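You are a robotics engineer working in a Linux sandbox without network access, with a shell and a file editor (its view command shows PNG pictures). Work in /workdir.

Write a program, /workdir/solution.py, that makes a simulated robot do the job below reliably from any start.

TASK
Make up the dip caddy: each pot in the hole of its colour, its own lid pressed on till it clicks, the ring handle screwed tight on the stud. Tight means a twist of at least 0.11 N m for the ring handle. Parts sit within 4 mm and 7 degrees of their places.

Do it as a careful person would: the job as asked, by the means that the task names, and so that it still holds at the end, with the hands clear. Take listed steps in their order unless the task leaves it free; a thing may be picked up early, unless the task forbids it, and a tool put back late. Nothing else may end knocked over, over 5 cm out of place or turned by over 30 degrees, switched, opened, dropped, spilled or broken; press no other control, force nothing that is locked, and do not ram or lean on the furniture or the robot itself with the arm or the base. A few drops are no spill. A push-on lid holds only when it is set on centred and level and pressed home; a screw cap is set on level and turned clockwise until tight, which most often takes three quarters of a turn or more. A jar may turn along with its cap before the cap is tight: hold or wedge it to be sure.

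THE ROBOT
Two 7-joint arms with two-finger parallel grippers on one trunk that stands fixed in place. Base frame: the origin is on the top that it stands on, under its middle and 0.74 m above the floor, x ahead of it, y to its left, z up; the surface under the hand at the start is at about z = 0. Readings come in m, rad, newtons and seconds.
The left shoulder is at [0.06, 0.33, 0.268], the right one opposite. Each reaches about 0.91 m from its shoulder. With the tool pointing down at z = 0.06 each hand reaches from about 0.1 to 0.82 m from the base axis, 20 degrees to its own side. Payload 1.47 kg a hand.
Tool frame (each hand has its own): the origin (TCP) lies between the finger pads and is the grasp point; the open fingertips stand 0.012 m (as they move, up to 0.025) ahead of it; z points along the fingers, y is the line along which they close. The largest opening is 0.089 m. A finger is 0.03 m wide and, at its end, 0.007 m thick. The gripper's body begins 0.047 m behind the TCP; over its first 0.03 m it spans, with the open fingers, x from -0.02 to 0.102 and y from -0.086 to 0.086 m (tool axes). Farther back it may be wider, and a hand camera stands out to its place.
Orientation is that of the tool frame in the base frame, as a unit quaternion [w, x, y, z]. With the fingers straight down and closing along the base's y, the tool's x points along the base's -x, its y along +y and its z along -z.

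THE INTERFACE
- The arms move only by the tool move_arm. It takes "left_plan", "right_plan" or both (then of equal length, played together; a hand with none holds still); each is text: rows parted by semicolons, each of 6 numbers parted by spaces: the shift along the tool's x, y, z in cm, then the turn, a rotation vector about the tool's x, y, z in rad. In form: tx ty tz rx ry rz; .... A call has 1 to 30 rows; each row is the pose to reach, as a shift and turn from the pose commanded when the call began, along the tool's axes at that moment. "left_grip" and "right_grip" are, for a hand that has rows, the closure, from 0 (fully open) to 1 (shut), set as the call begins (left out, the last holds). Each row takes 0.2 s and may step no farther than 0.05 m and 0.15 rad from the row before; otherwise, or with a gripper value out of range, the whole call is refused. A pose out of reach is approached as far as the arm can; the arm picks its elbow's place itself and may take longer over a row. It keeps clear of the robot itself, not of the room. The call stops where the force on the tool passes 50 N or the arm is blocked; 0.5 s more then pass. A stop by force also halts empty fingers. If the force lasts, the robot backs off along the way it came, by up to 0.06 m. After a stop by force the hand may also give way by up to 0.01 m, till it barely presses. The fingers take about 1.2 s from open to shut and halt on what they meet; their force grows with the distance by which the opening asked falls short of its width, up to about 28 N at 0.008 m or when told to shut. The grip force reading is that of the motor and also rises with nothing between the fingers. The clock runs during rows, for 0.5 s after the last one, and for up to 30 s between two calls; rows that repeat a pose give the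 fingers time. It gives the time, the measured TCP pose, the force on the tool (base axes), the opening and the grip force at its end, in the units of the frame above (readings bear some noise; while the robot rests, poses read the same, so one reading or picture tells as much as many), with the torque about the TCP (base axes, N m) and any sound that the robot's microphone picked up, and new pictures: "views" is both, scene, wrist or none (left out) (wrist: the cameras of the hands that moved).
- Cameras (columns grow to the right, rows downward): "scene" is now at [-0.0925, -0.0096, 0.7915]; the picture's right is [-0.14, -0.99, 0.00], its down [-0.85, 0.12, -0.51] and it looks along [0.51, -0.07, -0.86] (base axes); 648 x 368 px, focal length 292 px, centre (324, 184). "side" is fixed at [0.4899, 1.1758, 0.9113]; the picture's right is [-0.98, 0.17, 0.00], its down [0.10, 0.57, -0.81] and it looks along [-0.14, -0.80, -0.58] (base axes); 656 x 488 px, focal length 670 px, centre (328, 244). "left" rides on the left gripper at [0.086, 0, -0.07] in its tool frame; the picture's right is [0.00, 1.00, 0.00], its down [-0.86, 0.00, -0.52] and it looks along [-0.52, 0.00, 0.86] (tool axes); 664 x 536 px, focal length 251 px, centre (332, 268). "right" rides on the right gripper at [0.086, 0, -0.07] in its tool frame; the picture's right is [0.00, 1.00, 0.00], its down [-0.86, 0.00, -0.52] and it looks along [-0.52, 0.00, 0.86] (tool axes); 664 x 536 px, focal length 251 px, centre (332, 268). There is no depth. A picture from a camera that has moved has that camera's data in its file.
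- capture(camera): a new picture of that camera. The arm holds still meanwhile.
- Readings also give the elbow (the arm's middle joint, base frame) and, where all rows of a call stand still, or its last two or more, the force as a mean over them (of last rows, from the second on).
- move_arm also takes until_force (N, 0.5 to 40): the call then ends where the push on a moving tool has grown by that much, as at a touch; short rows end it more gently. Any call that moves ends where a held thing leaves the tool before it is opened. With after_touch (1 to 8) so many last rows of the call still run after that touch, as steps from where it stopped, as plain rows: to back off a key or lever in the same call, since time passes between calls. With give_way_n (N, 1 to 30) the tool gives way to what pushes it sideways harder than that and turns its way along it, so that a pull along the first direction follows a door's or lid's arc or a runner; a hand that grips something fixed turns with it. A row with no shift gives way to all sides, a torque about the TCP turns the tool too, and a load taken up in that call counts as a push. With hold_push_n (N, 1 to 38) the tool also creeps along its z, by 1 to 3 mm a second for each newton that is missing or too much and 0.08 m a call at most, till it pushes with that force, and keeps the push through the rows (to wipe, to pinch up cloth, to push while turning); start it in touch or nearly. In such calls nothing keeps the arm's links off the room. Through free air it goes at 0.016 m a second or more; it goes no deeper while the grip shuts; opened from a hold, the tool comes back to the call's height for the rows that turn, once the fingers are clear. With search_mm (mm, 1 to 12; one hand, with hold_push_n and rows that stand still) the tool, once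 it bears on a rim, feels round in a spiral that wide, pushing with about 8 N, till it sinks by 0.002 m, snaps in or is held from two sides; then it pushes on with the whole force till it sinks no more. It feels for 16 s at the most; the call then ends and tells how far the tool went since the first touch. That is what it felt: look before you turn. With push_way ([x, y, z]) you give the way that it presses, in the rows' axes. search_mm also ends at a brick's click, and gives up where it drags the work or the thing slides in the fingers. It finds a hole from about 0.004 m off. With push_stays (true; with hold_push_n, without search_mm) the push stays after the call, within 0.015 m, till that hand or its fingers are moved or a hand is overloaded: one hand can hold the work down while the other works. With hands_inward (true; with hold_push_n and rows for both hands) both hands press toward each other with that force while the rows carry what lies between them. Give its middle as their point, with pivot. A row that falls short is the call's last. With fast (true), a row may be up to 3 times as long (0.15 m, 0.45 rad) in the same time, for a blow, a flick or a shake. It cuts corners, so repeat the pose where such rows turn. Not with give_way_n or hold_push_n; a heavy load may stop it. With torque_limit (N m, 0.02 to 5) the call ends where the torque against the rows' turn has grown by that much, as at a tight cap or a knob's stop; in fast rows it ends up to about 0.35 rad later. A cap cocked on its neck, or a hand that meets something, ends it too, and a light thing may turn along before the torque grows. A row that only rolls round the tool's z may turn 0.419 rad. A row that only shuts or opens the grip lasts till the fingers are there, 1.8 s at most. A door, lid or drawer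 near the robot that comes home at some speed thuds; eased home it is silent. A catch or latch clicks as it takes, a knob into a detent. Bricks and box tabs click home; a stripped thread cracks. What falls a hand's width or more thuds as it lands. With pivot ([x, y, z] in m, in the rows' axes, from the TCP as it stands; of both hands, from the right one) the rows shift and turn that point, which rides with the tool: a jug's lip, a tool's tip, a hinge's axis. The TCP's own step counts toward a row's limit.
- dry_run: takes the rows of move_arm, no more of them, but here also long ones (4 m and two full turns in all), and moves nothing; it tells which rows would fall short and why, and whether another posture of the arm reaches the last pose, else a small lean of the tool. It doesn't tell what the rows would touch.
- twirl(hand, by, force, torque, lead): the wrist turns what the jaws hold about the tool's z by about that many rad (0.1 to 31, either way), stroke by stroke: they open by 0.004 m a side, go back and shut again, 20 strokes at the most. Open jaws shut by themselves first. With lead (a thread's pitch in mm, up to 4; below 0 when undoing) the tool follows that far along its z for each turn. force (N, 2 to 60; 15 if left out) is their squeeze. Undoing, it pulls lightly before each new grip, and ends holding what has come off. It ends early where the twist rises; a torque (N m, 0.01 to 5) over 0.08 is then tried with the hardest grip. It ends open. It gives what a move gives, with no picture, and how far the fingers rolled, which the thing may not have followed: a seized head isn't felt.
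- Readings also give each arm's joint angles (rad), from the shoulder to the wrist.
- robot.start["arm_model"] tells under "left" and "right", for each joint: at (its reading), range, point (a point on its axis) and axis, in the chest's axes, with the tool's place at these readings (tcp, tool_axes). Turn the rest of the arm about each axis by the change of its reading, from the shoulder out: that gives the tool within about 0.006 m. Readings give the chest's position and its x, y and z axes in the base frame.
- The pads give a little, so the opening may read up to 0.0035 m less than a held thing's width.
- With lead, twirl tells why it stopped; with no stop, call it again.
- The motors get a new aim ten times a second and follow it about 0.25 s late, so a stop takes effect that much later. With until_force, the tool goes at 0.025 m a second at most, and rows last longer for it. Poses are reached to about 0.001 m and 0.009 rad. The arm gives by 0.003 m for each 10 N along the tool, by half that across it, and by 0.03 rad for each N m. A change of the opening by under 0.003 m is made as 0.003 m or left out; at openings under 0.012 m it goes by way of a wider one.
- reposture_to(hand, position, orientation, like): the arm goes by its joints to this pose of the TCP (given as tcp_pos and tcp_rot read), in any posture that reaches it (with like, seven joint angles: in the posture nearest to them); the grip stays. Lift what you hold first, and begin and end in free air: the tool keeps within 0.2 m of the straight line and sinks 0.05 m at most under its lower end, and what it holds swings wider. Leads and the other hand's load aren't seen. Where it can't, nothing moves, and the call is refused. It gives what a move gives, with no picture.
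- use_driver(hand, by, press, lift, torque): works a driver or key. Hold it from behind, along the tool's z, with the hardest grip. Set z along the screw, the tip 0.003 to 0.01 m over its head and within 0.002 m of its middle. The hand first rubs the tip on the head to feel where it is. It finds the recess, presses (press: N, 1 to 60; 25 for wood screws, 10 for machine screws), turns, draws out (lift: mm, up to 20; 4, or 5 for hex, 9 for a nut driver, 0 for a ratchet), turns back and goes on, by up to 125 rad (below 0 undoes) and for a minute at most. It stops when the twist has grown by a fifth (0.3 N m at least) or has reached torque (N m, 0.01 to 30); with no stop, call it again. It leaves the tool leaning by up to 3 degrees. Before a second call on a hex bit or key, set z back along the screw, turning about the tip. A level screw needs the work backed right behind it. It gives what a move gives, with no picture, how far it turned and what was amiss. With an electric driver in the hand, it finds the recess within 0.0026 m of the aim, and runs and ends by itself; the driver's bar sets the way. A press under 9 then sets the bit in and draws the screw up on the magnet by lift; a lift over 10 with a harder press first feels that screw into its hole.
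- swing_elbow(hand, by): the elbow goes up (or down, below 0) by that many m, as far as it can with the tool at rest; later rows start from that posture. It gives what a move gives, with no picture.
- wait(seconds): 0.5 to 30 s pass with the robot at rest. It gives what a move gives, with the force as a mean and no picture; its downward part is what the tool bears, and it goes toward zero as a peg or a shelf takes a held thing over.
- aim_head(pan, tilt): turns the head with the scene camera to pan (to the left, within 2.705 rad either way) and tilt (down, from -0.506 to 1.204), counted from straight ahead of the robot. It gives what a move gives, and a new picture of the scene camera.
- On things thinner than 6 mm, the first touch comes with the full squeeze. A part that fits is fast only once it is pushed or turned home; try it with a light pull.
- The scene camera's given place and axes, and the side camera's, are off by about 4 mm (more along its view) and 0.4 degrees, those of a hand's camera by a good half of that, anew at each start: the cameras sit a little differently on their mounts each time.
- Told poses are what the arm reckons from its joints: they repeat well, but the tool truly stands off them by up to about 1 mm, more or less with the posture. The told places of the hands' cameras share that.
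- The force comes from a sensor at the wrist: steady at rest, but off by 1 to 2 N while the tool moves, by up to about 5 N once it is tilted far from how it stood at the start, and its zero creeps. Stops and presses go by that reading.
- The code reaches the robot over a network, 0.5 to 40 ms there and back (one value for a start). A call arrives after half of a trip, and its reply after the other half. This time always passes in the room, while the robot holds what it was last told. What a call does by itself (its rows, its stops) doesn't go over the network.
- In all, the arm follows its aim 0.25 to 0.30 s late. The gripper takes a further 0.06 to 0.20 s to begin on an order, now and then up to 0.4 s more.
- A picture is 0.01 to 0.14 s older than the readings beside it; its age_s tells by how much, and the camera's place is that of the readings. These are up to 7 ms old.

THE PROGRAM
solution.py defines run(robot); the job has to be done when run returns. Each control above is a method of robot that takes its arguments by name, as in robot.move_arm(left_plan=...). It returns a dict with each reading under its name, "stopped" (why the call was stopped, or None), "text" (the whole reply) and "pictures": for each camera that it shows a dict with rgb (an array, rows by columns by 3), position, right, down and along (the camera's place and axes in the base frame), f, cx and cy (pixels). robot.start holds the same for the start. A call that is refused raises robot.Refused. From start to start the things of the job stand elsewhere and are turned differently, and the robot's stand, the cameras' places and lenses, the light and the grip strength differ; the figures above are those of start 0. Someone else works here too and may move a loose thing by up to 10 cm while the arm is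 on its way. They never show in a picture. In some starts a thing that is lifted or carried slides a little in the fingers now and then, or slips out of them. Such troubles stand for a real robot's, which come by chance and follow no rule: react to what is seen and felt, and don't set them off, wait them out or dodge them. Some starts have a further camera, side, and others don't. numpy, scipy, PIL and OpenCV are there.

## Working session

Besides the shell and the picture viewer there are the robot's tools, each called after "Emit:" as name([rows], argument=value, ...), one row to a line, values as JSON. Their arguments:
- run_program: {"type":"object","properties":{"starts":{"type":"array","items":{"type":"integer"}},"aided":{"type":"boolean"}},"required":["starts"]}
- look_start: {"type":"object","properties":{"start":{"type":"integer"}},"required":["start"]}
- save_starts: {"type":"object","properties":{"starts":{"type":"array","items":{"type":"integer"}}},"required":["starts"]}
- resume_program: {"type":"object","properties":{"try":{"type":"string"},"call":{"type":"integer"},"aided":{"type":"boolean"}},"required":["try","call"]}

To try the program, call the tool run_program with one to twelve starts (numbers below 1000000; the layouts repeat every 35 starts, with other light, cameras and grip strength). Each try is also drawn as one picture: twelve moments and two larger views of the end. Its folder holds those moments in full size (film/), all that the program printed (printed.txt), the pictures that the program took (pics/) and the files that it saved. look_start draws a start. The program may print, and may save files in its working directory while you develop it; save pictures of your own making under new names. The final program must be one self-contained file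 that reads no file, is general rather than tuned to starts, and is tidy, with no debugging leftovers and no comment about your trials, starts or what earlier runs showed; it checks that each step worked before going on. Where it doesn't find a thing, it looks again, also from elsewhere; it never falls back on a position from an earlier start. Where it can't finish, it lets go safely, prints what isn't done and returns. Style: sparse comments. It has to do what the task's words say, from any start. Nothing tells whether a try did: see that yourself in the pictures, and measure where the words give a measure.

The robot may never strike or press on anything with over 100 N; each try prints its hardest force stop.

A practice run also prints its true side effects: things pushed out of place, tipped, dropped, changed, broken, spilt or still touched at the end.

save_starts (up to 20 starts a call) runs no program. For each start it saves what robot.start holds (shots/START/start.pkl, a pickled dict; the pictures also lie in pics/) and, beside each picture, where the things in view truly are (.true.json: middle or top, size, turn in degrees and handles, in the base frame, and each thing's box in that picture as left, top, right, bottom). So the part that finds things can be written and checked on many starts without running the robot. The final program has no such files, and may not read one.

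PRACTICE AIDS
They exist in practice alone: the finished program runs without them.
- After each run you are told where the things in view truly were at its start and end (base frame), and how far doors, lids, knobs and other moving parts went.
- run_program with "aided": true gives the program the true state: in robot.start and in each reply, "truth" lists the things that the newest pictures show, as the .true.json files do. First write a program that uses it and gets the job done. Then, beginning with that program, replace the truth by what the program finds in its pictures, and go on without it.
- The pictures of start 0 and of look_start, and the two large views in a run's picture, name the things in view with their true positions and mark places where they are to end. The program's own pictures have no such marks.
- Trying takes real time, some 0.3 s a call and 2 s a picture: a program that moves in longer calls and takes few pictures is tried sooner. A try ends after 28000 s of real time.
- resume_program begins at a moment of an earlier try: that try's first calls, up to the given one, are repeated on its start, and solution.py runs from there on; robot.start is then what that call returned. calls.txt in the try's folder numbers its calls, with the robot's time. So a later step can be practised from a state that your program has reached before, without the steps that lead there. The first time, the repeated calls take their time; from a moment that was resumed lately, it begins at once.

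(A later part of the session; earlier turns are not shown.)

```bash
cd /workdir && cat dev/src/a_scene.py
```

```text
"""Make up the dip caddy: pots into their holes, lids pressed on, the ring handle screwed tight."""
import contextlib
import copy
import itertools
from dataclasses import dataclass, field, replace

import cv2
import numpy as np
from scipy import ndimage
from scipy.optimize import linear_sum_assignment
from scipy.spatial.transform import Rotation

COLOURS = ("white", "red", "green", "orange", "brown", "yellow")

# Sizes of the parts, m.
POT_R, POT_H, POT_TAPER, DIP_R, DIP_H = 0.0245, 0.040, np.radians(7.3), 0.0227, 0.0378
POT_EDGES = [(0.0195, -0.0005), (0.0219, 0.0205), (0.0231, 0.0311)]  # radius, height: the base and the label's edges
FALLEN_MIDDLE = 0.0218
LID_R, LID_H, LID_EDGE = 0.0277, 0.010, 0.0083
CADDY_HALF, CADDY_TOP, HOLE_FLOOR = np.array([0.092, 0.128]), 0.0243, 0.006
HOLES = np.array([(x, y) for x in (0.044, -0.044) for y in (0.08, 0.0, -0.08)])
HOLE_R, COLLAR_R = 0.0234, 0.0306
LID_RESTING, LID_HOME = 0.041, 0.039
STUD_R, STUD_TOP, KNOB_RESTING = 0.0045, 0.037, 0.029
KNOB_R, KNOB_H, SHAFT_R = 0.0158, 0.0163, 0.003
RING_R, WIRE_R, RING_AT, HANDLE_H, HANDLE_DROOP = 0.0215, 0.0027, 0.101, 0.126, np.radians(7)
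LEAFLET_HALF, LEAFLET_H, LEAFLET_LEAN = np.array([0.097, 0.21]), 0.265, np.radians(63)

SHOULDERS = {"left": np.array([0.06, 0.33, 0.268]), "right": np.array([0.06, -0.33, 0.268])}
UP = np.array([0.0, 0.0, 1.0])


class Trouble(Exception):
    """A step did not work."""


class Blocked(Trouble):
    """An arm did not get where it was sent."""


class Moved(Trouble):
    """A part is not where it was seen."""


def unit(angle):
    return np.stack([np.cos(angle), np.sin(angle), np.zeros_like(angle)], -1)


def wrap(angle):
    return (angle + np.pi) % (2 * np.pi) - np.pi


def turned(xy, angle):
    c, s = np.cos(angle), np.sin(angle)
    return np.asarray(xy) @ np.array([[c, s], [-s, c]])


def to_world(pose, xy, z):
    """Points given in the frame of a thing at pose (x, y, yaw)."""
    flat = turned(xy, pose[2]) + pose[:2]
    return np.concatenate([flat, np.broadcast_to(z, flat.shape[:-1])[..., None]], -1)


def to_local(pose, points):
    return turned(np.asarray(points)[..., :2] - pose[:2], -pose[2])


def cylinder_gap(points, centre, radius, top):
    aside = np.hypot(points[..., 0] - centre[0], points[..., 1] - centre[1]) - radius
    return np.maximum(aside, points[..., 2] - top)


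def box_gap(points, pose, half, top):
    aside = np.abs(to_local(pose, points)) - half
    flat = np.linalg.norm(np.maximum(aside, 0), axis=-1) + np.minimum(aside.max(-1), 0)
    return np.maximum(flat, points[..., 2] - top)


def rod_gap(points, start, end, radius):
    way = np.subtract(end, start)
    share = np.clip((points - start) @ way / (way @ way), 0, 1)
    return np.linalg.norm(points - start - share[..., None] * way, axis=-1) - radius


@dataclass(eq=False)
class Part:
    """A pot, a lid or the handle. Its foot is the middle of its underside; if upset, it may be found lying."""
    kind: str
    colour: str = "ring"
    foot: np.ndarray = None
    yaw: float = 0.0
    lying: bool = False
    upset: bool = False
    done: bool = False
    missed_at: list = field(default_factory=list)

    def __str__(self):
        return f"the {self.colour} {self.kind}"

    @property
    def radius(self):
        return {"pot": POT_R, "lid": LID_R, "handle": KNOB_R}[self.kind]

    @property
    def height(self):
        return {"pot": POT_H, "lid": LID_H, "handle": HANDLE_H}[self.kind]

    @property
    def rise(self):
        """The angle of the axis above the level."""
        return np.pi / 2 if not self.lying else POT_TAPER if self.kind == "pot" else -HANDLE_DROOP

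    @property
    def axis(self):
        return unit(self.yaw) * np.cos(self.rise) + UP * np.sin(self.rise)

    @property
    def section(self):
        """Two directions across the axis; the first is level."""
        level = unit(self.yaw + np.pi / 2)
        return np.array([level, np.cross(self.axis, level)])

    def spheres(self):
        """The room that the part needs while carried, as rows of x, y, z, radius; it may slide down in the fingers."""
        if self.kind == "handle":
            along = np.array([0.01, 0.04, 0.06, RING_AT])
            return np.c_[self.foot + along[:, None] * self.axis, [0.017, 0.005, 0.005, 0.025]]
        rim = self.solid()[:16] - 0.008 * self.axis
        return np.c_[rim, np.zeros(len(rim))]

    def solid(self):
        """The corners of a prism round the part."""
        rim = unit(np.linspace(0, 2 * np.pi, 16, endpoint=False))[:, :2] @ self.section
        top = max(self.radius, RING_R + WIRE_R) * rim + self.height * self.axis
        return self.foot + np.vstack([self.radius * rim, top])

    def gap(self, points):
        if self.lying:
            end = RING_AT if self.kind == "handle" else POT_H
            return rod_gap(points, self.foot + 0.01 * self.axis, self.foot + end * self.axis, 0.025)
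        radius = max(self.radius, 0.025 if self.kind == "handle" else 0)
        return cylinder_gap(points, self.foot, radius, self.foot[2] + self.height)


class Scene:
    """Where the things are, as far as they have been seen."""

    def __init__(self):
        self.pots = {colour: Part("pot", colour) for colour in COLOURS}
        self.lids = {colour: Part("lid", colour) for colour in COLOURS}
        self.handle = Part("handle", lying=True, upset=True)
        self.parts = [*self.pots.values(), *self.lids.values(), self.handle]
        self.caddy = None
        self.holes = {}
        self.leaflet = None

    def set_caddy(self, pose):
        for part in self.parts:
            if part.foot is not None and self.on_caddy(part.foot):
                part.foot = to_world(pose, to_local(self.caddy, part.foot), part.foot[2])
        self.caddy = pose

    def hole(self, colour):
        return to_world(self.caddy, self.holes[colour], HOLE_FLOOR)

    def on_caddy(self, points):
        return (np.abs(to_local(self.caddy, points)) < CADDY_HALF).all(-1)

    def in_place(self, part):
        """Whether a pot stands in its hole, a lid lies over it, or the handle is on the stud."""
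        place = self.caddy if part.kind == "handle" else self.hole(part.colour)
        return part.foot is not None and np.linalg.norm((part.foot - place)[:2]) < 0.0055

    def furniture_gap(self, points):
        """Distance to the leaflet and to the wall behind it, less a margin."""
        if self.leaflet is None:
            return np.maximum(0.36 - points[..., 0], points[..., 2] - LEAFLET_H)
        ahead = to_local(self.leaflet, points)[..., 0] + LEAFLET_HALF[0]
        face = points[..., 2] * np.cos(LEAFLET_LEAN) - ahead * np.sin(LEAFLET_LEAN)
        leaflet = np.maximum(box_gap(points, self.leaflet, LEAFLET_HALF, LEAFLET_H), face) - 0.008
        return np.minimum(leaflet, self.leaflet[0] + LEAFLET_HALF[0] + 0.01 - points[..., 0])

    @staticmethod
    def robot_gap(points):
        """Distance to the arms' columns and the head's mast."""
        gaps = [cylinder_gap(points, (0.005, 0), 0.052, 0.08),
                box_gap(points, np.array([-0.015, 0, 0]), (0.09, 0.025), 0.11),
                rod_gap(points, (0, 0, 0.1), (-0.12, 0, 0.75), 0.022)]
        for shoulder in SHOULDERS.values():
            gaps += [cylinder_gap(points, shoulder, 0.063, 0.012), cylinder_gap(points, shoulder, 0.047, 0.32),
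                     box_gap(points, np.array([shoulder[0] - 0.06, shoulder[1], 0]), (0.035, 0.028), 0.06)]
        return np.min(gaps, 0)

    def gap(self, points, skip=()):
        """Distance from each point to the nearest thing other than the table."""
        gaps = [self.furniture_gap(points), self.robot_gap(points)]
        if self.caddy is not None:
            gaps += [box_gap(points, self.caddy, CADDY_HALF, CADDY_TOP),
                     cylinder_gap(points, self.caddy, STUD_R, STUD_TOP)]
        gaps += [part.gap(points) for part in self.parts if part.foot is not None and part not in skip]
        return np.min(gaps, 0)
```

```bash
cd /workdir && sed -n 1,360p dev/src/b_vision.py
```

```text
# Colours as multiples of the table's.
TINTS = {
    "pot": dict(white=(1.19, 1.20, 1.08), red=(1.02, 0.37, 0.30), green=(0.53, 0.79, 0.35),
                orange=(1.12, 0.64, 0.30), brown=(0.52, 0.35, 0.27), yellow=(1.15, 1.02, 0.32)),
    "lid": dict(white=(1.17, 1.20, 1.25), red=(1.01, 0.38, 0.37), green=(0.41, 0.75, 0.48),
                orange=(1.14, 0.75, 0.30), brown=(0.52, 0.40, 0.33), yellow=(1.15, 1.10, 0.38)),
    "wall": dict(white=(1.01, 0.99, 0.90), red=(0.89, 0.66, 0.64), green=(0.70, 0.77, 0.66),
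                 orange=(0.96, 0.74, 0.66), brown=(0.72, 0.66, 0.66), yellow=(0.98, 0.88, 0.66))}
# A face with more fine contrast than this bears a lid's lettering.
LETTERING = dict(white=0.11, red=0.12, green=0.12, orange=0.06, brown=0.12, yellow=0.06)
TABLE_MIDDLE, TABLE_HALF = np.array([0.26, 0.0]), np.array([0.44, 0.95])


def tint_cost(colour, tint, ceiling):
    """How far a colour is from a tint under some shade and some glare, in a picture that clips at ceiling."""
    shade, glare = np.meshgrid(np.geomspace(0.4, 2, 25), np.linspace(0, 0.9, 16) ** 2)
    shown = np.minimum((shade[..., None] * np.power(tint, 2.2) + glare[..., None]) ** (1 / 2.2), ceiling)
    return np.min((((shown - colour) / 0.04) ** 2).sum(-1) + (np.log(shade) / 0.5) ** 2 + glare / 0.2)


def level_grid(centre, half, step, z):
    x, y = (middle + np.arange(-reach, reach, step) for middle, reach in zip(centre[:2], np.broadcast_to(half, 2)))
    return np.stack(np.broadcast_arrays(x[:, None], y, z), -1)


def peaks(score, least, apart):
    """Indices of a map's local maxima, the best first."""
    score = np.nan_to_num(score)
    found = np.argwhere((score == ndimage.maximum_filter(score, apart)) & (score > least))
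    return [tuple(index) for index in found[np.argsort(-score[tuple(found.T)])]]


def edge_field(image):
    """For each pixel, a complex number: twice the angle of its gradient, of size about 1 on a clear edge."""
    smooth = cv2.GaussianBlur(image, (5, 5), 0.8)
    slope = np.nan_to_num(cv2.Sobel(smooth, -1, 1, 0) + 1j * cv2.Sobel(smooth, -1, 0, 1)) / 8
    energy = (np.abs(slope) ** 2).sum(-1)
    around = np.maximum(energy, 1.5 * cv2.GaussianBlur(energy, (0, 0), 1.5))
    return (slope ** 2).sum(-1) / (around + 0.018 ** 2)


# An outline has rows of a point, its tangent, and the change of colour from its left to its right.
ANY, PALER, GREYER = np.zeros(3), np.full(3, 0.58), np.array([-1, -1, 2])


def circle(centre, radius, change=ANY, count=48, plane=np.eye(3)[:2]):
    angle = np.linspace(0, 2 * np.pi, count, endpoint=False)
    outward, tangent = unit(angle)[:, :2] @ plane, unit(angle + np.pi / 2)[:, :2] @ plane
    return np.c_[centre + radius * outward, tangent, np.tile(change, (count, 1))]


def line(start, end, count, change=ANY):
    return np.c_[np.linspace(start, end, count), np.tile(np.r_[end - start, change], (count, 1))]


def tube_outline(spine, radius, eye):
    aside = np.cross(spine[:, 3:6], eye - spine[:, :3])
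    aside = np.pad(radius * aside / np.linalg.norm(aside, axis=1, keepdims=True), ((0, 0), (0, 6)))
    return np.vstack([spine + aside, spine - aside])


def silhouette(corners, picture, change, count=32):
    """The outline of a convex solid."""
    pixels = picture.project(corners).astype(np.float32)
    hull = corners[cv2.convexHull(pixels, clockwise=True, returnPoints=False).ravel()]
    sides = np.roll(hull, -1, 0) - hull
    ends = np.r_[0, np.linalg.norm(sides, axis=1).cumsum()]
    share, side = np.modf(np.interp(np.arange(count) / count * ends[-1], ends, np.arange(len(ends))))
    side = side.astype(int)
    return np.c_[hull[side] + share[:, None] * sides[side], sides[side], np.tile(change, (count, 1))]


def drum_outline(foot, axis, radius, height, eye):
    """The rims of a solid cylinder as far as they show from eye."""
    sight = eye - foot - axis * ((eye - foot) @ axis)
    plane = np.array([sight, np.cross(axis, sight)]) / np.linalg.norm(sight)
    facing = circle(0, 1)[:, 0] * np.linalg.norm(sight) > 1.3 * radius
    above = (eye - foot) @ axis
    return np.vstack([circle(foot + along * axis, radius, plane=plane)[facing | (side * (above - along) > 0)]
                      for along, side in ((0, -1), (height, 1))])


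def disc_outline(kind, foot, picture):
    if kind == "lid":
        return drum_outline(foot - 0.0008 * UP, UP, LID_R, LID_EDGE + 0.0008, picture.eye)
    # The rim hides the near edge of the dip, so that the edge seen is higher there.
    bearing = np.arctan2(*(picture.eye - foot)[1::-1])
    plane = np.array([unit(bearing) + 0.055 * UP, unit(bearing + np.pi / 2)])
    face = picture.colours(circle(foot + DIP_H * UP, DIP_R / 2)[:, :3])
    bleached = (face > picture.ceiling * (0.96, 0.96, 0.8)).all(1).sum() > np.isfinite(face[:, 0]).sum() / 2
    return circle(foot + DIP_H * UP, DIP_R, -PALER if bleached else GREYER, plane=plane)


def wall_outline(pot, eye):
    """The edges that go round a pot, where its wall faces the eye, and its two sides."""
    foot, axis = pot.foot, pot.axis
    above = (eye - foot) @ axis
    sight = eye - foot - above * axis
    plane = np.array([sight, np.cross(axis, sight)]) / np.linalg.norm(sight)
    (base, low), (waist, high) = POT_EDGES[:2]
    facing = np.clip((base + (waist - base) * (above - low) / (high - low)) / np.linalg.norm(sight), -1, 1)
    shown = circle(0, 1)[:, 0] > facing
    edges = [circle(foot + z * axis, radius, plane=plane)[shown | (above < z < 0)] for radius, z in POT_EDGES]
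    sides = [line(foot + base * way, foot + waist * way + high * axis, 7)[1:]
             for way in unit(np.arccos(facing) * np.array([1, -1]))[:, :2] @ plane]
    dip = [circle(foot + DIP_H * axis, DIP_R, plane=plane)[shown | (above > POT_H)]] if pot.lying else []
    return np.vstack(edges + sides + dip)


def pot_outline(pot, picture):
    """An upright pot from close by: its dip, and what the rim leaves in view of its wall."""
    rim = np.vstack([circle(pot.foot + z * UP, POT_R)[:, :3] for z in (POT_H - 0.003, POT_H)])
    wall = [row for row in wall_outline(pot, picture.eye) if not picture.covers(rim, row[:3])]
    return np.vstack([disc_outline("pot", pot.foot, picture), *wall])


def caddy_outline(pose, eye):
    corners = to_world(pose, CADDY_HALF * [(1, 1), (-1, 1), (-1, -1), (1, -1)], 0)
    sides = []
    for start, end in zip(corners, np.roll(corners, -1, 0)):
        top = UP * CADDY_TOP * (np.cross(end - start, eye - start)[2] > 0)
        sides.append(line(start + top, end + top, 34, PALER)[2:-2])
    return np.vstack(sides + [circle(hole, radius, change, 24) for hole in to_world(pose, HOLES, CADDY_TOP)
                              for radius, change in ((HOLE_R, PALER), (COLLAR_R, -PALER))])


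def knob_outline(handle, picture):
    rims = [circle(handle.foot + along * handle.axis, KNOB_R, plane=handle.section)[:, :3] for along in (0, KNOB_H)]
    return silhouette(np.vstack(rims), picture, PALER)


def stem_outline(handle, eye):
    foot, axis = handle.foot, handle.axis
    plane = np.array([axis, unit(handle.yaw + handle.lying * np.pi / 2)])
    ring = circle(foot + RING_AT * axis, RING_R, count=18, plane=plane)
    return np.vstack([tube_outline(line(foot + 0.03 * axis, foot + 0.072 * axis, 10), SHAFT_R, eye),
                      tube_outline(ring, WIRE_R, eye)])


def turned_outline(outline, pivot, angle):
    points = to_world(np.r_[pivot[:2], angle], outline[:, :2] - pivot[:2], outline[:, 2])
    return np.c_[points, turned(outline[:, 3:5], angle), outline[:, 5:]]


def leaflet_corners(pose):
    low = LEAFLET_HALF * [(-1, 1), (-1, -1)]
    high = low[::-1] + (LEAFLET_H / np.tan(LEAFLET_LEAN), 0)
    return np.vstack([to_world(pose, low, 0), to_world(pose, high, LEAFLET_H)])


def leaflet_outline(pose):
    corners = leaflet_corners(pose)
    return np.vstack([line(start, end, 16)[1:-1] for start, end in zip(corners, np.roll(corners, -1, 0))])


def hand_solids(width):
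    """What a hand's camera sees of the hand, as convex solids in the tool frame."""
    tip, half = tip_ahead(width), width / 2
    sections = ((tip - 0.001, 0.001, 0.007), (tip - 0.03, 0.001, 0.012),
                (tip - 0.045, 0, 0.022), (-0.047, -0.002, 0.04))
    fingers = [[(x, side * (half + y), z) for x in (-0.015, 0.015) for z, *ys in pair for y in ys]
               for side in (-1, 1) for pair in zip(sections, sections[1:])]
    return np.array(fingers + [list(itertools.product((-0.03, 0.02), (-0.1, 0.1), (-0.043, -0.07)))])


class Picture:
    """A picture whose colours are multiples of the table's; they are NaN where the view is blocked."""

    def __init__(self, camera, data, mount):
        self.camera = camera
        rgb = data["rgb"].astype(np.float32)
        some = rgb[:400:3, ::3].reshape(-1, 3) + 1
        hue, table = some / some.mean(1, keepdims=True), np.array([1.04, 1.02, 0.94])
        for tolerance in (0.08, 0.04):
            pale = (np.abs(hue - table / table.mean()).max(1) < tolerance) & (some.mean(1) > 110)
            table = np.median(some[pale], axis=0) if pale.sum() > 100 else 170 * table / table.mean()
        self.rgb, self.ceiling = rgb / table.astype(np.float32), 254 / table
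        self.field = edge_field(self.rgb)
        self.focal, self.centre = data["f"], np.array([data["cx"], data["cy"]]) - 0.5
        self.told_eye = np.array(data["position"], float)
        self.told_axes = Rotation.from_matrix(np.c_[data["right"], data["down"], data["along"]]).as_matrix()
        self.remount(mount)

    def remount(self, mount):
        """Corrects the camera's place by a shift and a turn in its own axes."""
        self.eye = self.told_eye + self.told_axes @ mount[:3]
        self.axes = self.told_axes @ Rotation.from_rotvec(mount[3:]).as_matrix()
        return self

    def without(self, solids):
        """A copy in which convex solids, each given by its corners, block the view."""
        other = copy.copy(self)
        blocked = np.zeros(self.rgb.shape[:2], np.uint8)
        for corners in solids:
            cv2.fillConvexPoly(blocked, self.hull(corners), 1)
        other.rgb = np.where(cv2.dilate(blocked, np.ones((5, 5)))[..., None], np.float32(np.nan), self.rgb)
        return other

    def project(self, points):
        seen = (points - self.eye) @ self.axes
        return self.centre + self.focal * seen[..., :2] / np.maximum(seen[..., 2:], 0.01)

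    def hull(self, corners):
        """The pixels that bound a convex solid, as far as it lies before the camera."""
        depth = (corners - self.eye) @ self.axes[:, 2] - 0.01
        ahead = depth > 0
        if not ahead.any():
            return np.full((3, 1, 2), -99, np.int32)
        share = (depth[ahead, None] / (depth[ahead, None] - depth[~ahead]))[..., None]
        cuts = (1 - share) * corners[ahead, None] + share * corners[~ahead]
        return cv2.convexHull(self.project(np.vstack([corners[ahead], *cuts])).round().astype(np.int32))

    def covers(self, corners, point):
        return cv2.pointPolygonTest(self.hull(corners), tuple(self.project(point)), False) >= 0

    def pixel_size(self, point):
        return np.linalg.norm(point - self.eye) / self.focal

    def reaches(self, point, slack):
        """Shrinking ranges, in pixels, in which to look for the edges of a thing that may be off by slack."""
        first = max(slack / self.pixel_size(point), 3)
        return np.geomspace(first, 1.5, int(np.log(first) / 0.5) + 1)

    def pixels(self, uv):
        u, v = uv.reshape(len(uv), -1, 2).clip(-9, 9999).astype(np.float32).transpose(2, 0, 1)
        return cv2.remap(self.rgb, u, v, cv2.INTER_LINEAR, borderValue=(np.nan,) * 3).reshape(*uv.shape[:-1], 3)

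    def colours(self, points):
        return self.pixels(self.project(points))

    def trace(self, outline):
        """Where an outline lies in the picture, and its normals there."""
        uv = self.project(outline[..., :3])
        way = self.project(outline[..., :3] + 1e-4 * outline[..., 3:6]) - uv
        return uv, np.stack([-way[..., 1], way[..., 0]], -1) / (np.linalg.norm(way, axis=-1, keepdims=True) + 1e-12)

    def agreement(self, outline):
        """How well the picture's edges run along each point of an outline; NaN where that is not seen."""
        uv, normal = self.trace(outline)
        index = np.round(uv).clip(0, np.array(self.field.shape[::-1]) - 1)
        u, v = np.moveaxis(index.astype(int), -1, 0)
        along = (self.field[v, u] * (normal[..., 0] - 1j * normal[..., 1]) ** 2).real
        return np.where((np.abs(index - uv).max(-1) < 1) & np.isfinite(self.rgb[v, u, 0]), along, np.nan)

    def edges(self, outline, reach):
        """For each point of an outline: the nearest strong edge within reach pixels, normal, weight, if in view."""
        uv, normal = self.trace(outline)
        steps = np.arange(-reach - 1, reach + 1.1, 0.5)
        profile = self.pixels(uv[:, None] + steps[:, None] * normal[:, None])
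        slope = 2 * ndimage.gaussian_filter1d(profile, 1.3, axis=1, order=1, mode="nearest")
        change = outline[:, None, 6:]
        strength = np.where(change.any(-1), (slope * change).sum(-1), np.linalg.norm(slope, axis=-1))
        strength = np.nan_to_num(strength).clip(0)
        before, here, after = strength[:, :-2], strength[:, 1:-1], strength[:, 2:]
        merit = np.sqrt(here) * np.exp(-(steps[1:-1] / reach) ** 2) * (here >= before) * (here > after)
        best = np.arange(len(uv)), merit.argmax(1)
        bend = np.minimum(before - 2 * here + after, -1e-9)
        offset = steps[1:-1][best[1]] + 0.25 * (before - after)[best] / bend[best]
        seen = np.isfinite(profile).all((1, 2))
        weight = np.clip(here[best] / 0.03 - 0.25, 0, 1) * (merit[best] > 0) * seen
        return uv + offset.clip(-reach - 1, reach + 1)[:, None] * normal, normal, weight, seen

    def roundness(self, grid, radius):
        """How well edges follow a circle round each point of a level grid."""
        view = self.colours(grid)
        radius = radius / (grid[1, 0, 0] - grid[0, 0, 0])
        steps = np.arange(-int(radius) - 3, int(radius) + 4)
        offset = steps + 1j * steps[:, None]
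        ring = np.exp(-(np.abs(offset) - radius) ** 2 / 1.2)
        kernel, edges = ring * np.exp(2j * np.angle(offset)) / ring.sum(), edge_field(view).astype(complex)
        score = cv2.filter2D(edges.real, -1, kernel.real) + cv2.filter2D(edges.imag, -1, kernel.imag)
        seen = cv2.filter2D(np.isfinite(view[..., 0]).astype(float), -1, ring / ring.sum())
        return np.where(np.isfinite(view[..., 0]), score / np.maximum(seen, 0.7), 0)

    def darkness(self, points):
        return np.clip((0.8 - self.colours(points).max(-1)) / 0.25, 0, 1)


def fit(model, guess, spread, reaches, in_view=0.7):
    """Draws the (picture, outline) pairs of model(params) onto the edges seen; gives params and the share matched."""
    params = np.array(guess, float)

    def misses(trial):
        drawn = np.vstack([picture.project(outline[:, :3]) for picture, outline in model(trial)])
        return ((drawn - uv) * normal).sum(1)

    for reach in reaches:
        edges = [picture.edges(outline, reach) for picture, outline in model(params)]
        uv, normal, weight, seen = map(np.concatenate, zip(*edges))
        miss, step = misses(params), np.zeros(len(params))
        slopes = np.array([misses(params + 1e-3 * change) - miss for change in np.diag(spread)]) / 1e-3
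        for _ in range(6):
            pull = slopes * weight / (1 + ((miss + step @ slopes) / (reach / 4)) ** 2)
            step = -np.linalg.solve(pull @ slopes.T + np.eye(len(params)), pull @ miss + (params - guess) / spread)
        params += step * spread
    along = np.concatenate([np.where(outline[:, 6:].any(1), 1, picture.agreement(outline))
                            for picture, outline in model(params)])
    match = along.clip(0) * np.exp(-((miss + step @ slopes) / 1.2) ** 2) * weight
    return params, np.nansum(match) / max(seen.sum(), in_view * len(seen))


def fit_shift(picture, outline, spread, slack, aways=(0,), ups=(0,), in_view=0.7):
    """The shift that draws an outline onto the edges seen, and the share that match.

    The spread counts away from the eye, across and up; the fit is tried from each of the shifts away and up.
    """
    middle = outline[:, :3].mean(0)
    away = np.arctan2(*(middle - picture.eye)[1::-1])
    ways = np.array([unit(away), unit(away + np.pi / 2), UP])
    fits = [fit(lambda trial: [(picture, outline + np.r_[trial @ ways, np.zeros(6)])], np.array([far, 0, up]),
                np.array(spread), picture.reaches(middle, slack), in_view) for far in aways for up in ups]
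    shift, match = max(fits, key=lambda found: found[1] - 15 * np.linalg.norm(found[0]))
    return shift @ ways, match


def mean_of(maps):
    maps = np.array(maps)
    return np.nansum(maps, 0) / np.maximum(np.isfinite(maps).sum(0), 1), np.isfinite(maps).any(0)


def fit_caddy(pictures, guess, spread=(0.01, 0.01, 0.05), reaches=(6, 4, 2.5, 1.5)):
    return fit(lambda pose: [(picture, caddy_outline(pose, picture.eye)) for picture in pictures],
               guess, np.array(spread), reaches, 0.15)


def seek_caddy(pictures, middle, half):
    """The dark slab in an area that best shows the caddy's outline: its pose, and the share that matches."""
    grid = level_grid(middle, half, 0.005, CADDY_TOP)
    dark, seen = mean_of([picture.darkness(grid) for picture in pictures])
    yaws, around = np.radians(np.arange(-90, 90, 4)), level_grid((0, 0), 0.1925, 0.005, 0) + 0.0025
    scores = []
    for yaw in yaws:
        gap = box_gap(around - UP, np.array([0, 0, yaw]), CADDY_HALF, 0)
        slab, margin = gap < 0, (gap > 0.008) & (gap < 0.035)
        scores.append(cv2.filter2D((dark - 0.4) * seen, -1, slab / slab.sum() - margin / margin.sum()))
    fits = [fit_caddy(pictures, np.r_[grid[i, j, :2], yaws[k]]) for k, i, j in peaks(np.array(scores), 0.2, 9)[:4]]
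    return max(fits, key=lambda found: found[1], default=(None, 0))


def seek_leaflet(pictures, caddy):
    """The pose behind the caddy at which the leaflet's outline shows best, and the share of it that matches."""
    grid = level_grid(caddy[:2] + (0.3, 0), (0.2, 0.3), 0.006, 0)
    options = []
    for yaw in np.radians(np.arange(-14, 15, 2)):
        outlines = leaflet_outline(np.array([0, 0, yaw]))[::2] + np.pad(grid, ((0, 0), (0, 0), (0, 6)))[:, :, None]
        score = np.nansum(pictures[-1].agreement(outlines), -1)
        options += [(score[index], np.r_[grid[index][:2], yaw]) for index in peaks(score, 0, 5)[:3]]
    fits = [fit(lambda pose: [(picture, leaflet_outline(pose)) for picture in pictures],
                guess, np.array([0.01, 0.01, 0.03]), (5, 3, 2), 0.1)
            for _, guess in sorted(options, key=lambda option: -option[0])[:8]]
    return max(fits, key=lambda found: found[1], default=(None, 0))


@dataclass(eq=False)
class Sighting:
    """Something like a part in one picture, with the log odds for each colour that it may have."""
    picture: Picture
    part: Part
```

```bash
cd /workdir && sed -n 361,680p dev/src/b_vision.py
```

```text
    odds: dict

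    @property
    def landmark(self):
        part = self.part
        return part.foot + part.axis * (0.015 if part.lying else {"pot": DIP_H, "lid": LID_EDGE}.get(part.kind, 0.005))

    def apply(self, part):
        part.foot, part.lying = self.part.foot, self.part.lying
        if part.lying:
            part.yaw = self.part.yaw
        elif part.kind == "handle":
            part.yaw += wrap(2 * (self.part.yaw - part.yaw)) / 2


def sight_discs(picture, kind, grid, allowed):
    """Pots or lids that stand on the allowed points of a level grid."""
    radius, top = (DIP_R, DIP_H) if kind == "pot" else (LID_R, LID_EDGE)
    roundness = picture.roundness(grid + top * UP, radius) * allowed
    for index in peaks(roundness, 0.38, 9)[:24]:
        foot = grid[index]
        aways = (0, -0.003, 0.003) if picture.pixel_size(foot) < 0.001 else (0,)
        shift, match = fit_shift(picture, disc_outline(kind, foot, picture), (0.005, 0.005, 1e-6), 0.0022, aways)
        face = picture.colours(level_grid(foot + shift, 0.0145, 0.0007, foot[2] + top))
        seen = np.isfinite(face[..., 0])
        if seen.mean() > 0.6:
            colour = np.median(face[seen], 0)
            grey = np.where(seen, face.mean(-1), colour.mean())
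            lettering = np.percentile(np.abs(grey - ndimage.median_filter(grey, 13)), 96)
            close, odds = np.interp(picture.pixel_size(foot), (0.001, 0.002), (1, 0.7)), {}
            for name, tint in TINTS[kind].items():
                lidlike = 5.5 * close * np.log(np.clip(lettering / (close * LETTERING[name]), 0.45, 2.2))
                odds[name] = (7 * roundness[index] + 12 * match + (lidlike if kind == "lid" else -lidlike)
                              - 3.8 * np.sqrt(tint_cost(colour, tint, picture.ceiling)) - 8.3)
            yield Sighting(picture, Part(kind, foot=foot + shift), odds)


def blobs(values, grid):
    """How much small patches of a map over a level grid stand out from what is round them."""
    step = grid[1, 0, 0] - grid[0, 0, 0]
    return cv2.GaussianBlur(values, (0, 0), 0.006 / step) - cv2.GaussianBlur(values, (0, 0), 0.03 / step)


def fallen_pot(pose):
    """A pot on its side, with its middle over x, y and its mouth towards the yaw."""
    pot = Part("pot", yaw=pose[2], lying=True)
    pot.foot = np.r_[pose[:2], FALLEN_MIDDLE] - POT_H / 2 * pot.axis
    return pot


def guess_fallen(picture, spot):
    """The poses of a pot on its side near a spot that agree best with the picture."""
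    shifts, options = level_grid((0, 0), 0.0135, 0.003, 0).reshape(-1, 3) + (0.0015, 0.0015, 0), []
    for yaw in np.radians(range(0, 360, 12)):
        outline = wall_outline(fallen_pot(np.r_[spot[:2], yaw]), picture.eye)[::2]
        score = np.nansum(picture.agreement(outline + np.pad(shifts, ((0, 0), (0, 6)))[:, None]), -1) / len(outline)
        options.append((score.max(), np.r_[(spot + shifts[score.argmax()])[:2], yaw]))
    return [pose for _, pose in sorted(options, key=lambda option: -option[0])[:5]]


def fit_fallen(picture, pose):
    """The sighting of a pot on its side near a pose, judged by its outline and the colours of wall and label."""
    outline = wall_outline(fallen_pot(pose), picture.eye)

    def model(trial):
        return [(picture, turned_outline(outline, pose, trial[2]) + np.r_[trial[:2], np.zeros(7)])]

    change, match = fit(model, np.zeros(3), np.array([0.004, 0.004, 0.15]), picture.reaches(outline[0, :3], 0.0035))
    pot, odds = fallen_pot(pose + change), dict.fromkeys(COLOURS, 22 * match)
    for kind, along, weight in (("wall", 0.01, 4.2), ("lid", 0.026, 1.6)):
        band = circle(pot.foot + along * pot.axis, POT_EDGES[0][0] + along * np.tan(POT_TAPER), plane=pot.section)
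        shown = picture.colours(band[np.argsort(np.linalg.norm(band[:, :3] - picture.eye, axis=1))[:16], :3])
        colour = np.median(np.nan_to_num(shown), 0)
        for name in COLOURS:
            odds[name] -= weight * np.sqrt(tint_cost(colour, TINTS[kind][name], picture.ceiling))
    return Sighting(picture, pot, odds)


def sight_fallen(picture, grid, allowed, expected):
    """Pots that lie on their sides at the allowed points of a level grid, or about where they are expected."""
    view = picture.colours(grid + FALLEN_MIDDLE * UP)
    tinted = np.nan_to_num(np.minimum(np.ptp(view, axis=-1) / (0.15 * view.mean(-1) + 0.001), 1), nan=0.3)
    spots = peaks(blobs(cv2.GaussianBlur(tinted, (0, 0), 3), grid) * allowed, 0.15, 15)[:20]
    guesses = [[np.r_[(pot.foot + along * pot.axis)[:2], pot.yaw] for along in (0.016, 0.02, 0.024)]
               for pot in expected if pot.lying and pot.foot is not None]
    for poses in guesses + [guess_fallen(picture, grid[index]) for index in spots]:
        yield max((fit_fallen(picture, pose) for pose in poses), key=lambda seen: max(seen.odds.values()))


def guess_handle(picture, spot, lying):
    """The handle whose knob shows at a spot and whose stem agrees best with the picture."""
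    ray = spot + KNOB_R * UP - picture.eye
    knob = picture.eye + ray * ((KNOB_R - 0.001 if lying else KNOB_H / 2) - picture.eye[2]) / ray[2]
    yaws = np.radians(range(0, 360, 3) if lying else range(0, 180, 9))
    handles = [Part("handle", yaw=yaw, lying=lying) for yaw in yaws]
    for handle in handles:
        handle.foot = knob - KNOB_H / 2 * handle.axis
    stems = np.array([stem_outline(handle, picture.eye) for handle in handles])
    return handles[np.nansum(picture.agreement(stems), -1).argmax()]


def sight_handles(picture, grid, allowed, expected):
    """Dark knobs with a shaft and a ring, lying or standing on the allowed points of a level grid."""
    blob = blobs(np.nan_to_num(picture.darkness(grid + KNOB_R * UP), nan=0.3), grid)
    for index in peaks(blob * allowed, 0.3, 11)[:6]:
        guesses = [guess_handle(picture, grid[index], lying) for lying in (True, False)]
        if expected.foot is not None and np.linalg.norm((expected.foot - grid[index])[:2]) < 0.025:
            guesses.append(replace(expected))
        for handle in guesses:
            shift, knob_match = fit_shift(picture, knob_outline(handle, picture), (0.005, 0.005, 1e-6), 0.004,
                                          (0, -0.005, 0.005))
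            handle.foot = handle.foot + shift
            knob = handle.foot + KNOB_H / 2 * handle.axis
            outline = np.vstack([knob_outline(handle, picture), stem_outline(handle, picture.eye)])
            turn, match = fit(lambda trial: [(picture, turned_outline(outline, knob, trial[0]))], np.zeros(1),
                              np.array([0.1]), picture.reaches(knob, 0.003))
            handle.yaw += turn[0]
            handle.foot = knob - KNOB_H / 2 * handle.axis
            odds = 12 * knob_match + 28 * match + 5 * blob[index] - (22 if handle.lying else 25.5)
            yield Sighting(picture, handle, {"ring": odds})


def sight_load(picture, load):
    """How far a held part is from where it was thought to be; None where it does not show upright."""
    steps = 0.003 * np.arange(-3, 4)
    if load.kind == "handle":
        shift, match = fit_shift(picture, knob_outline(load, picture), (0.002, 0.001, 0.0007), 0.002, steps, (0,), 0.4)
        return shift if match > 0.6 else None
    if load.kind == "pot":
        outline, aways, ups, lead = pot_outline(load, picture), steps[1:-1], np.r_[-0.012, steps], 0.11
    else:
        outline, aways, ups, lead = disc_outline("lid", load.foot, picture), steps, steps, 0.15
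    shift, match = fit_shift(picture, outline, (0.002, 0.001, 0.0008), 0.002, steps[2:-2], (0,), 0.4)
    slide, better = fit_shift(picture, outline, (0.002, 0.001, 0.002), 0.002, aways, ups, 0.4)
    if better > match + lead:
        return slide if better > 0.4 else None
    return shift if match > 0.3 else None


def identify(sightings, parts):
    """The best sighting of each part that shows; what one part accounts for is not used for another."""
    def near(seen, foot):
        return foot is not None and np.linalg.norm(foot - seen.part.foot) < 0.02

    found = {}
    while True:
        options = []
        for part in (part for part in parts if part not in found):
            odds = {seen: seen.odds[part.colour] + 4 * near(seen, part.foot)
                    for seen in sightings if seen.part.kind == part.kind and (part.upset or not seen.part.lying)}
            likely = [seen for seen in odds if odds[seen] > 0]
            for first in likely:
                group = [seen for seen in likely if near(seen, first.part.foot)]
                best = max(group, key=lambda seen: np.sqrt(odds[seen]) / seen.picture.pixel_size(seen.part.foot))
                misses = sum(near(first, foot) for foot in part.missed_at)
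                options.append((sum(odds[seen] for seen in group) / 4 ** misses, odds[best], part, best))
        if not options:
            return found
        *_, part, found[part] = max(options, key=lambda option: option[:2])
        solid = found[part].part.solid()
        sightings = [seen for seen in sightings if not seen.picture.covers(solid, seen.landmark)]


class Eyes:
    """Takes pictures and keeps the scene up to date."""

    def __init__(self, link, scene):
        self.link, self.scene = link, scene
        self.mounts = {camera: np.zeros(6) for camera in ("left", "right", "scene")}
        self.anchor = None

    def capture(self, camera):
        return Picture(camera, self.link.call("capture", camera=camera)["pictures"][camera], self.mounts[camera])

    def look_down(self, pan):
        """A picture from the scene camera, turned to the table if it rides on the head."""
        with contextlib.suppress(Trouble):
            self.link.call("aim_head", pan=pan, tilt=1.15)
        return self.capture("scene")

    def look(self, arm):
        """A picture from a hand, less the hand and its load; finds how the load sits in the fingers."""
        picture = self.capture(arm.name).without(arm.position + hand_solids(arm.width) @ arm.axes.T)
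        if arm.load is None:
            return picture
        load = replace(arm.load, foot=arm.position + arm.axes @ arm.load_foot, yaw=arm.state[3] - arm.load_spin)
        if abs(arm.state[4] - arm.load_pitch) < 0.05:
            shift = sight_load(picture, load)
            arm.load_seen = shift is not None
            if arm.load_seen:
                load.foot = load.foot + shift
                arm.load_foot = (load.foot - arm.position) @ arm.axes
        return picture.without([load.solid()])

    def less_leaflet(self, picture):
        return picture.without([] if self.scene.leaflet is None else [leaflet_corners(self.scene.leaflet)])

    def bare(self, picture):
        """The picture less the parts and the leaflet, which hide the caddy."""
        solids = [part.solid() for part in self.scene.parts if part.foot is not None]
        solids = [np.maximum(solid, (-9, -9, CADDY_TOP)) if self.scene.on_caddy(solid[0]) else solid
                  for solid in solids]
        return self.less_leaflet(picture).without(solids)

    def locate_caddy(self, pictures):
        pose, match = seek_caddy(pictures, TABLE_MIDDLE, TABLE_HALF)
        if match < 0.15:
            raise Trouble("the caddy is nowhere to be seen")
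        self.fix_caddy(pose)

    def follow_caddy(self, picture):
        """Seeks the caddy round its place in a picture from the head, and tells whether it has been moved."""
        pose, match = seek_caddy([self.less_leaflet(picture)], self.anchor, 0.33)
        if match < 0.4:
            return False
        pose[2] = self.anchor[2] + wrap(2 * (pose[2] - self.anchor[2])) / 2
        moved = (np.abs(pose - self.anchor) > (0.008, 0.008, 0.04)).any()
        if moved:
            self.fix_caddy(pose)
        return moved

    def fix_caddy(self, pose):
        self.anchor = pose
        self.scene.set_caddy(pose)

    def read_collars(self, pictures):
        """Gives each hole the colour of its collar."""
        costs = []
        for hole in to_world(self.scene.caddy, HOLES, CADDY_TOP):
            collar = circle(hole, (HOLE_R + COLLAR_R) / 2)[:, :3]
            views = [picture for picture in pictures if np.isfinite(picture.colours(collar)).mean() > 0.5]
            views.sort(key=lambda view: view.pixel_size(hole))
            seen = [(np.nanmedian(view.colours(collar), 0), view.ceiling) for view in views[:4]]
            costs.append([sum(np.sqrt(tint_cost(colour, TINTS["lid"][name], ceiling)) for colour, ceiling in seen)
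                          for name in COLOURS])
        self.scene.holes = {COLOURS[name]: HOLES[hole] for hole, name in zip(*linear_sum_assignment(costs))}

    def calibrate(self, camera, pictures):
        """Finds how a camera sits on its mount from its views of the caddy."""
        views = [self.bare(picture) for picture in pictures if picture.camera == camera]
        free = 1e-6 if camera == "scene" else 0.01
        spread = np.r_[free, free, 5 * free, np.repeat((0.004, 0.007) if camera == "scene" else (0.002, 0.004), 3)]
        reaches = (4, 2.5, 1.5, 1.5) if camera == "scene" else (12, 7, 4, 2.5, 1.5, 1.5)

        def model(trial):
            return [(view.remount(trial[3:]), caddy_outline(trial[:3], view.eye)) for view in views]

        found, match = fit(model, np.r_[self.scene.caddy, np.zeros(6)], spread, reaches, 0.1)
        if match < 0.55:
            raise Trouble(f"the {camera} camera's views of the caddy do not agree")
        self.fix_caddy(found[:3])
        self.mounts[camera] = found[3:]
        for picture in pictures:
            picture.remount(self.mounts[picture.camera])

    def locate_leaflet(self, pictures):
        pose, match = seek_leaflet(pictures, self.scene.caddy)
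        if match > 0.2:
            self.scene.leaflet = pose

    def check_caddy(self, picture):
        """Weighs one close picture against the caddy's measured pose; false if it shows the caddy to be gone."""
        view, reaches = [self.bare(picture)], picture.reaches(np.r_[self.anchor[:2], 0], 0.0025)
        if np.isfinite(view[0].colours(caddy_outline(self.anchor, picture.eye)[:, :3])).mean() < 0.15:
            return True
        pose, match = fit_caddy(view, self.anchor, (0.0015, 0.0015, 0.01), reaches)
        if match < 0.64:
            guesses = self.anchor + level_grid((0, 0), 0.01, 0.004, 0).reshape(-1, 3) + (0.002, 0.002, 0)
            fits = [fit_caddy(view, guess, reaches=reaches) for guess in guesses]
            pose, match = max(fits, key=lambda found: found[1])
        if match < 0.47:
            return False
        if np.linalg.norm((pose - self.anchor) * (1, 1, 0.1)) > 0.003:
            self.anchor = pose
        self.scene.set_caddy((pose + self.anchor) / 2)
        return True

    def sightings(self, picture):
        scene, picture = self.scene, self.less_leaflet(picture)
        area = (picture.eye, 0.32, 0.0015) if picture.eye[2] < 0.3 else (TABLE_MIDDLE, TABLE_HALF, 0.0025)
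        table = level_grid(*area, 0)
        free = (box_gap(table - UP, scene.caddy, CADDY_HALF, 0) > 0.01) & (scene.robot_gap(table) > 0.01)
        found = [*sight_discs(picture, "pot", table, free), *sight_discs(picture, "lid", table, free)]
        if not scene.handle.done:
            found += sight_handles(picture, table, free, scene.handle)
        if any(pot.upset and not pot.done for pot in scene.pots.values()):
            found += sight_fallen(picture, table, free, scene.pots.values())
        grid = level_grid(scene.caddy, 0.18, area[2], 0)
        caddy = scene.on_caddy(grid)
        holes = np.linalg.norm(to_local(scene.caddy, grid)[:, :, None] - HOLES, axis=-1).min(-1) < HOLE_R
        found += sight_discs(picture, "pot", grid + HOLE_FLOOR * UP, holes)
        if not all(pot.done for pot in scene.pots.values()):
            found += sight_discs(picture, "pot", grid + CADDY_TOP * UP, caddy & ~holes)
        return [*found, *sight_discs(picture, "lid", grid + LID_RESTING * UP, caddy)]

    def take_stock(self, pictures):
        """Finds anew all the parts that are not done with."""
        found = identify([seen for picture in pictures for seen in self.sightings(picture)], self.scene.parts)
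        for part in self.scene.parts:
            if not part.done:
                part.foot = None
                if part in found:
                    found[part].apply(part)

    def find(self, part, picture):
        """Looks for a part in a close picture, and corrects the places of its neighbours."""
        found = identify(self.sightings(picture), self.scene.parts)
        for other, seen in found.items():
            near = other.foot is not None and np.linalg.norm(other.foot - seen.part.foot) < 0.02
            if other is part or (near and not other.done and picture.pixel_size(other.foot) < 0.001):
                seen.apply(other)
        if part not in found and not part.done:
            part.missed_at.append(part.foot)
            part.foot, part.upset = None, True
        return part in found
```

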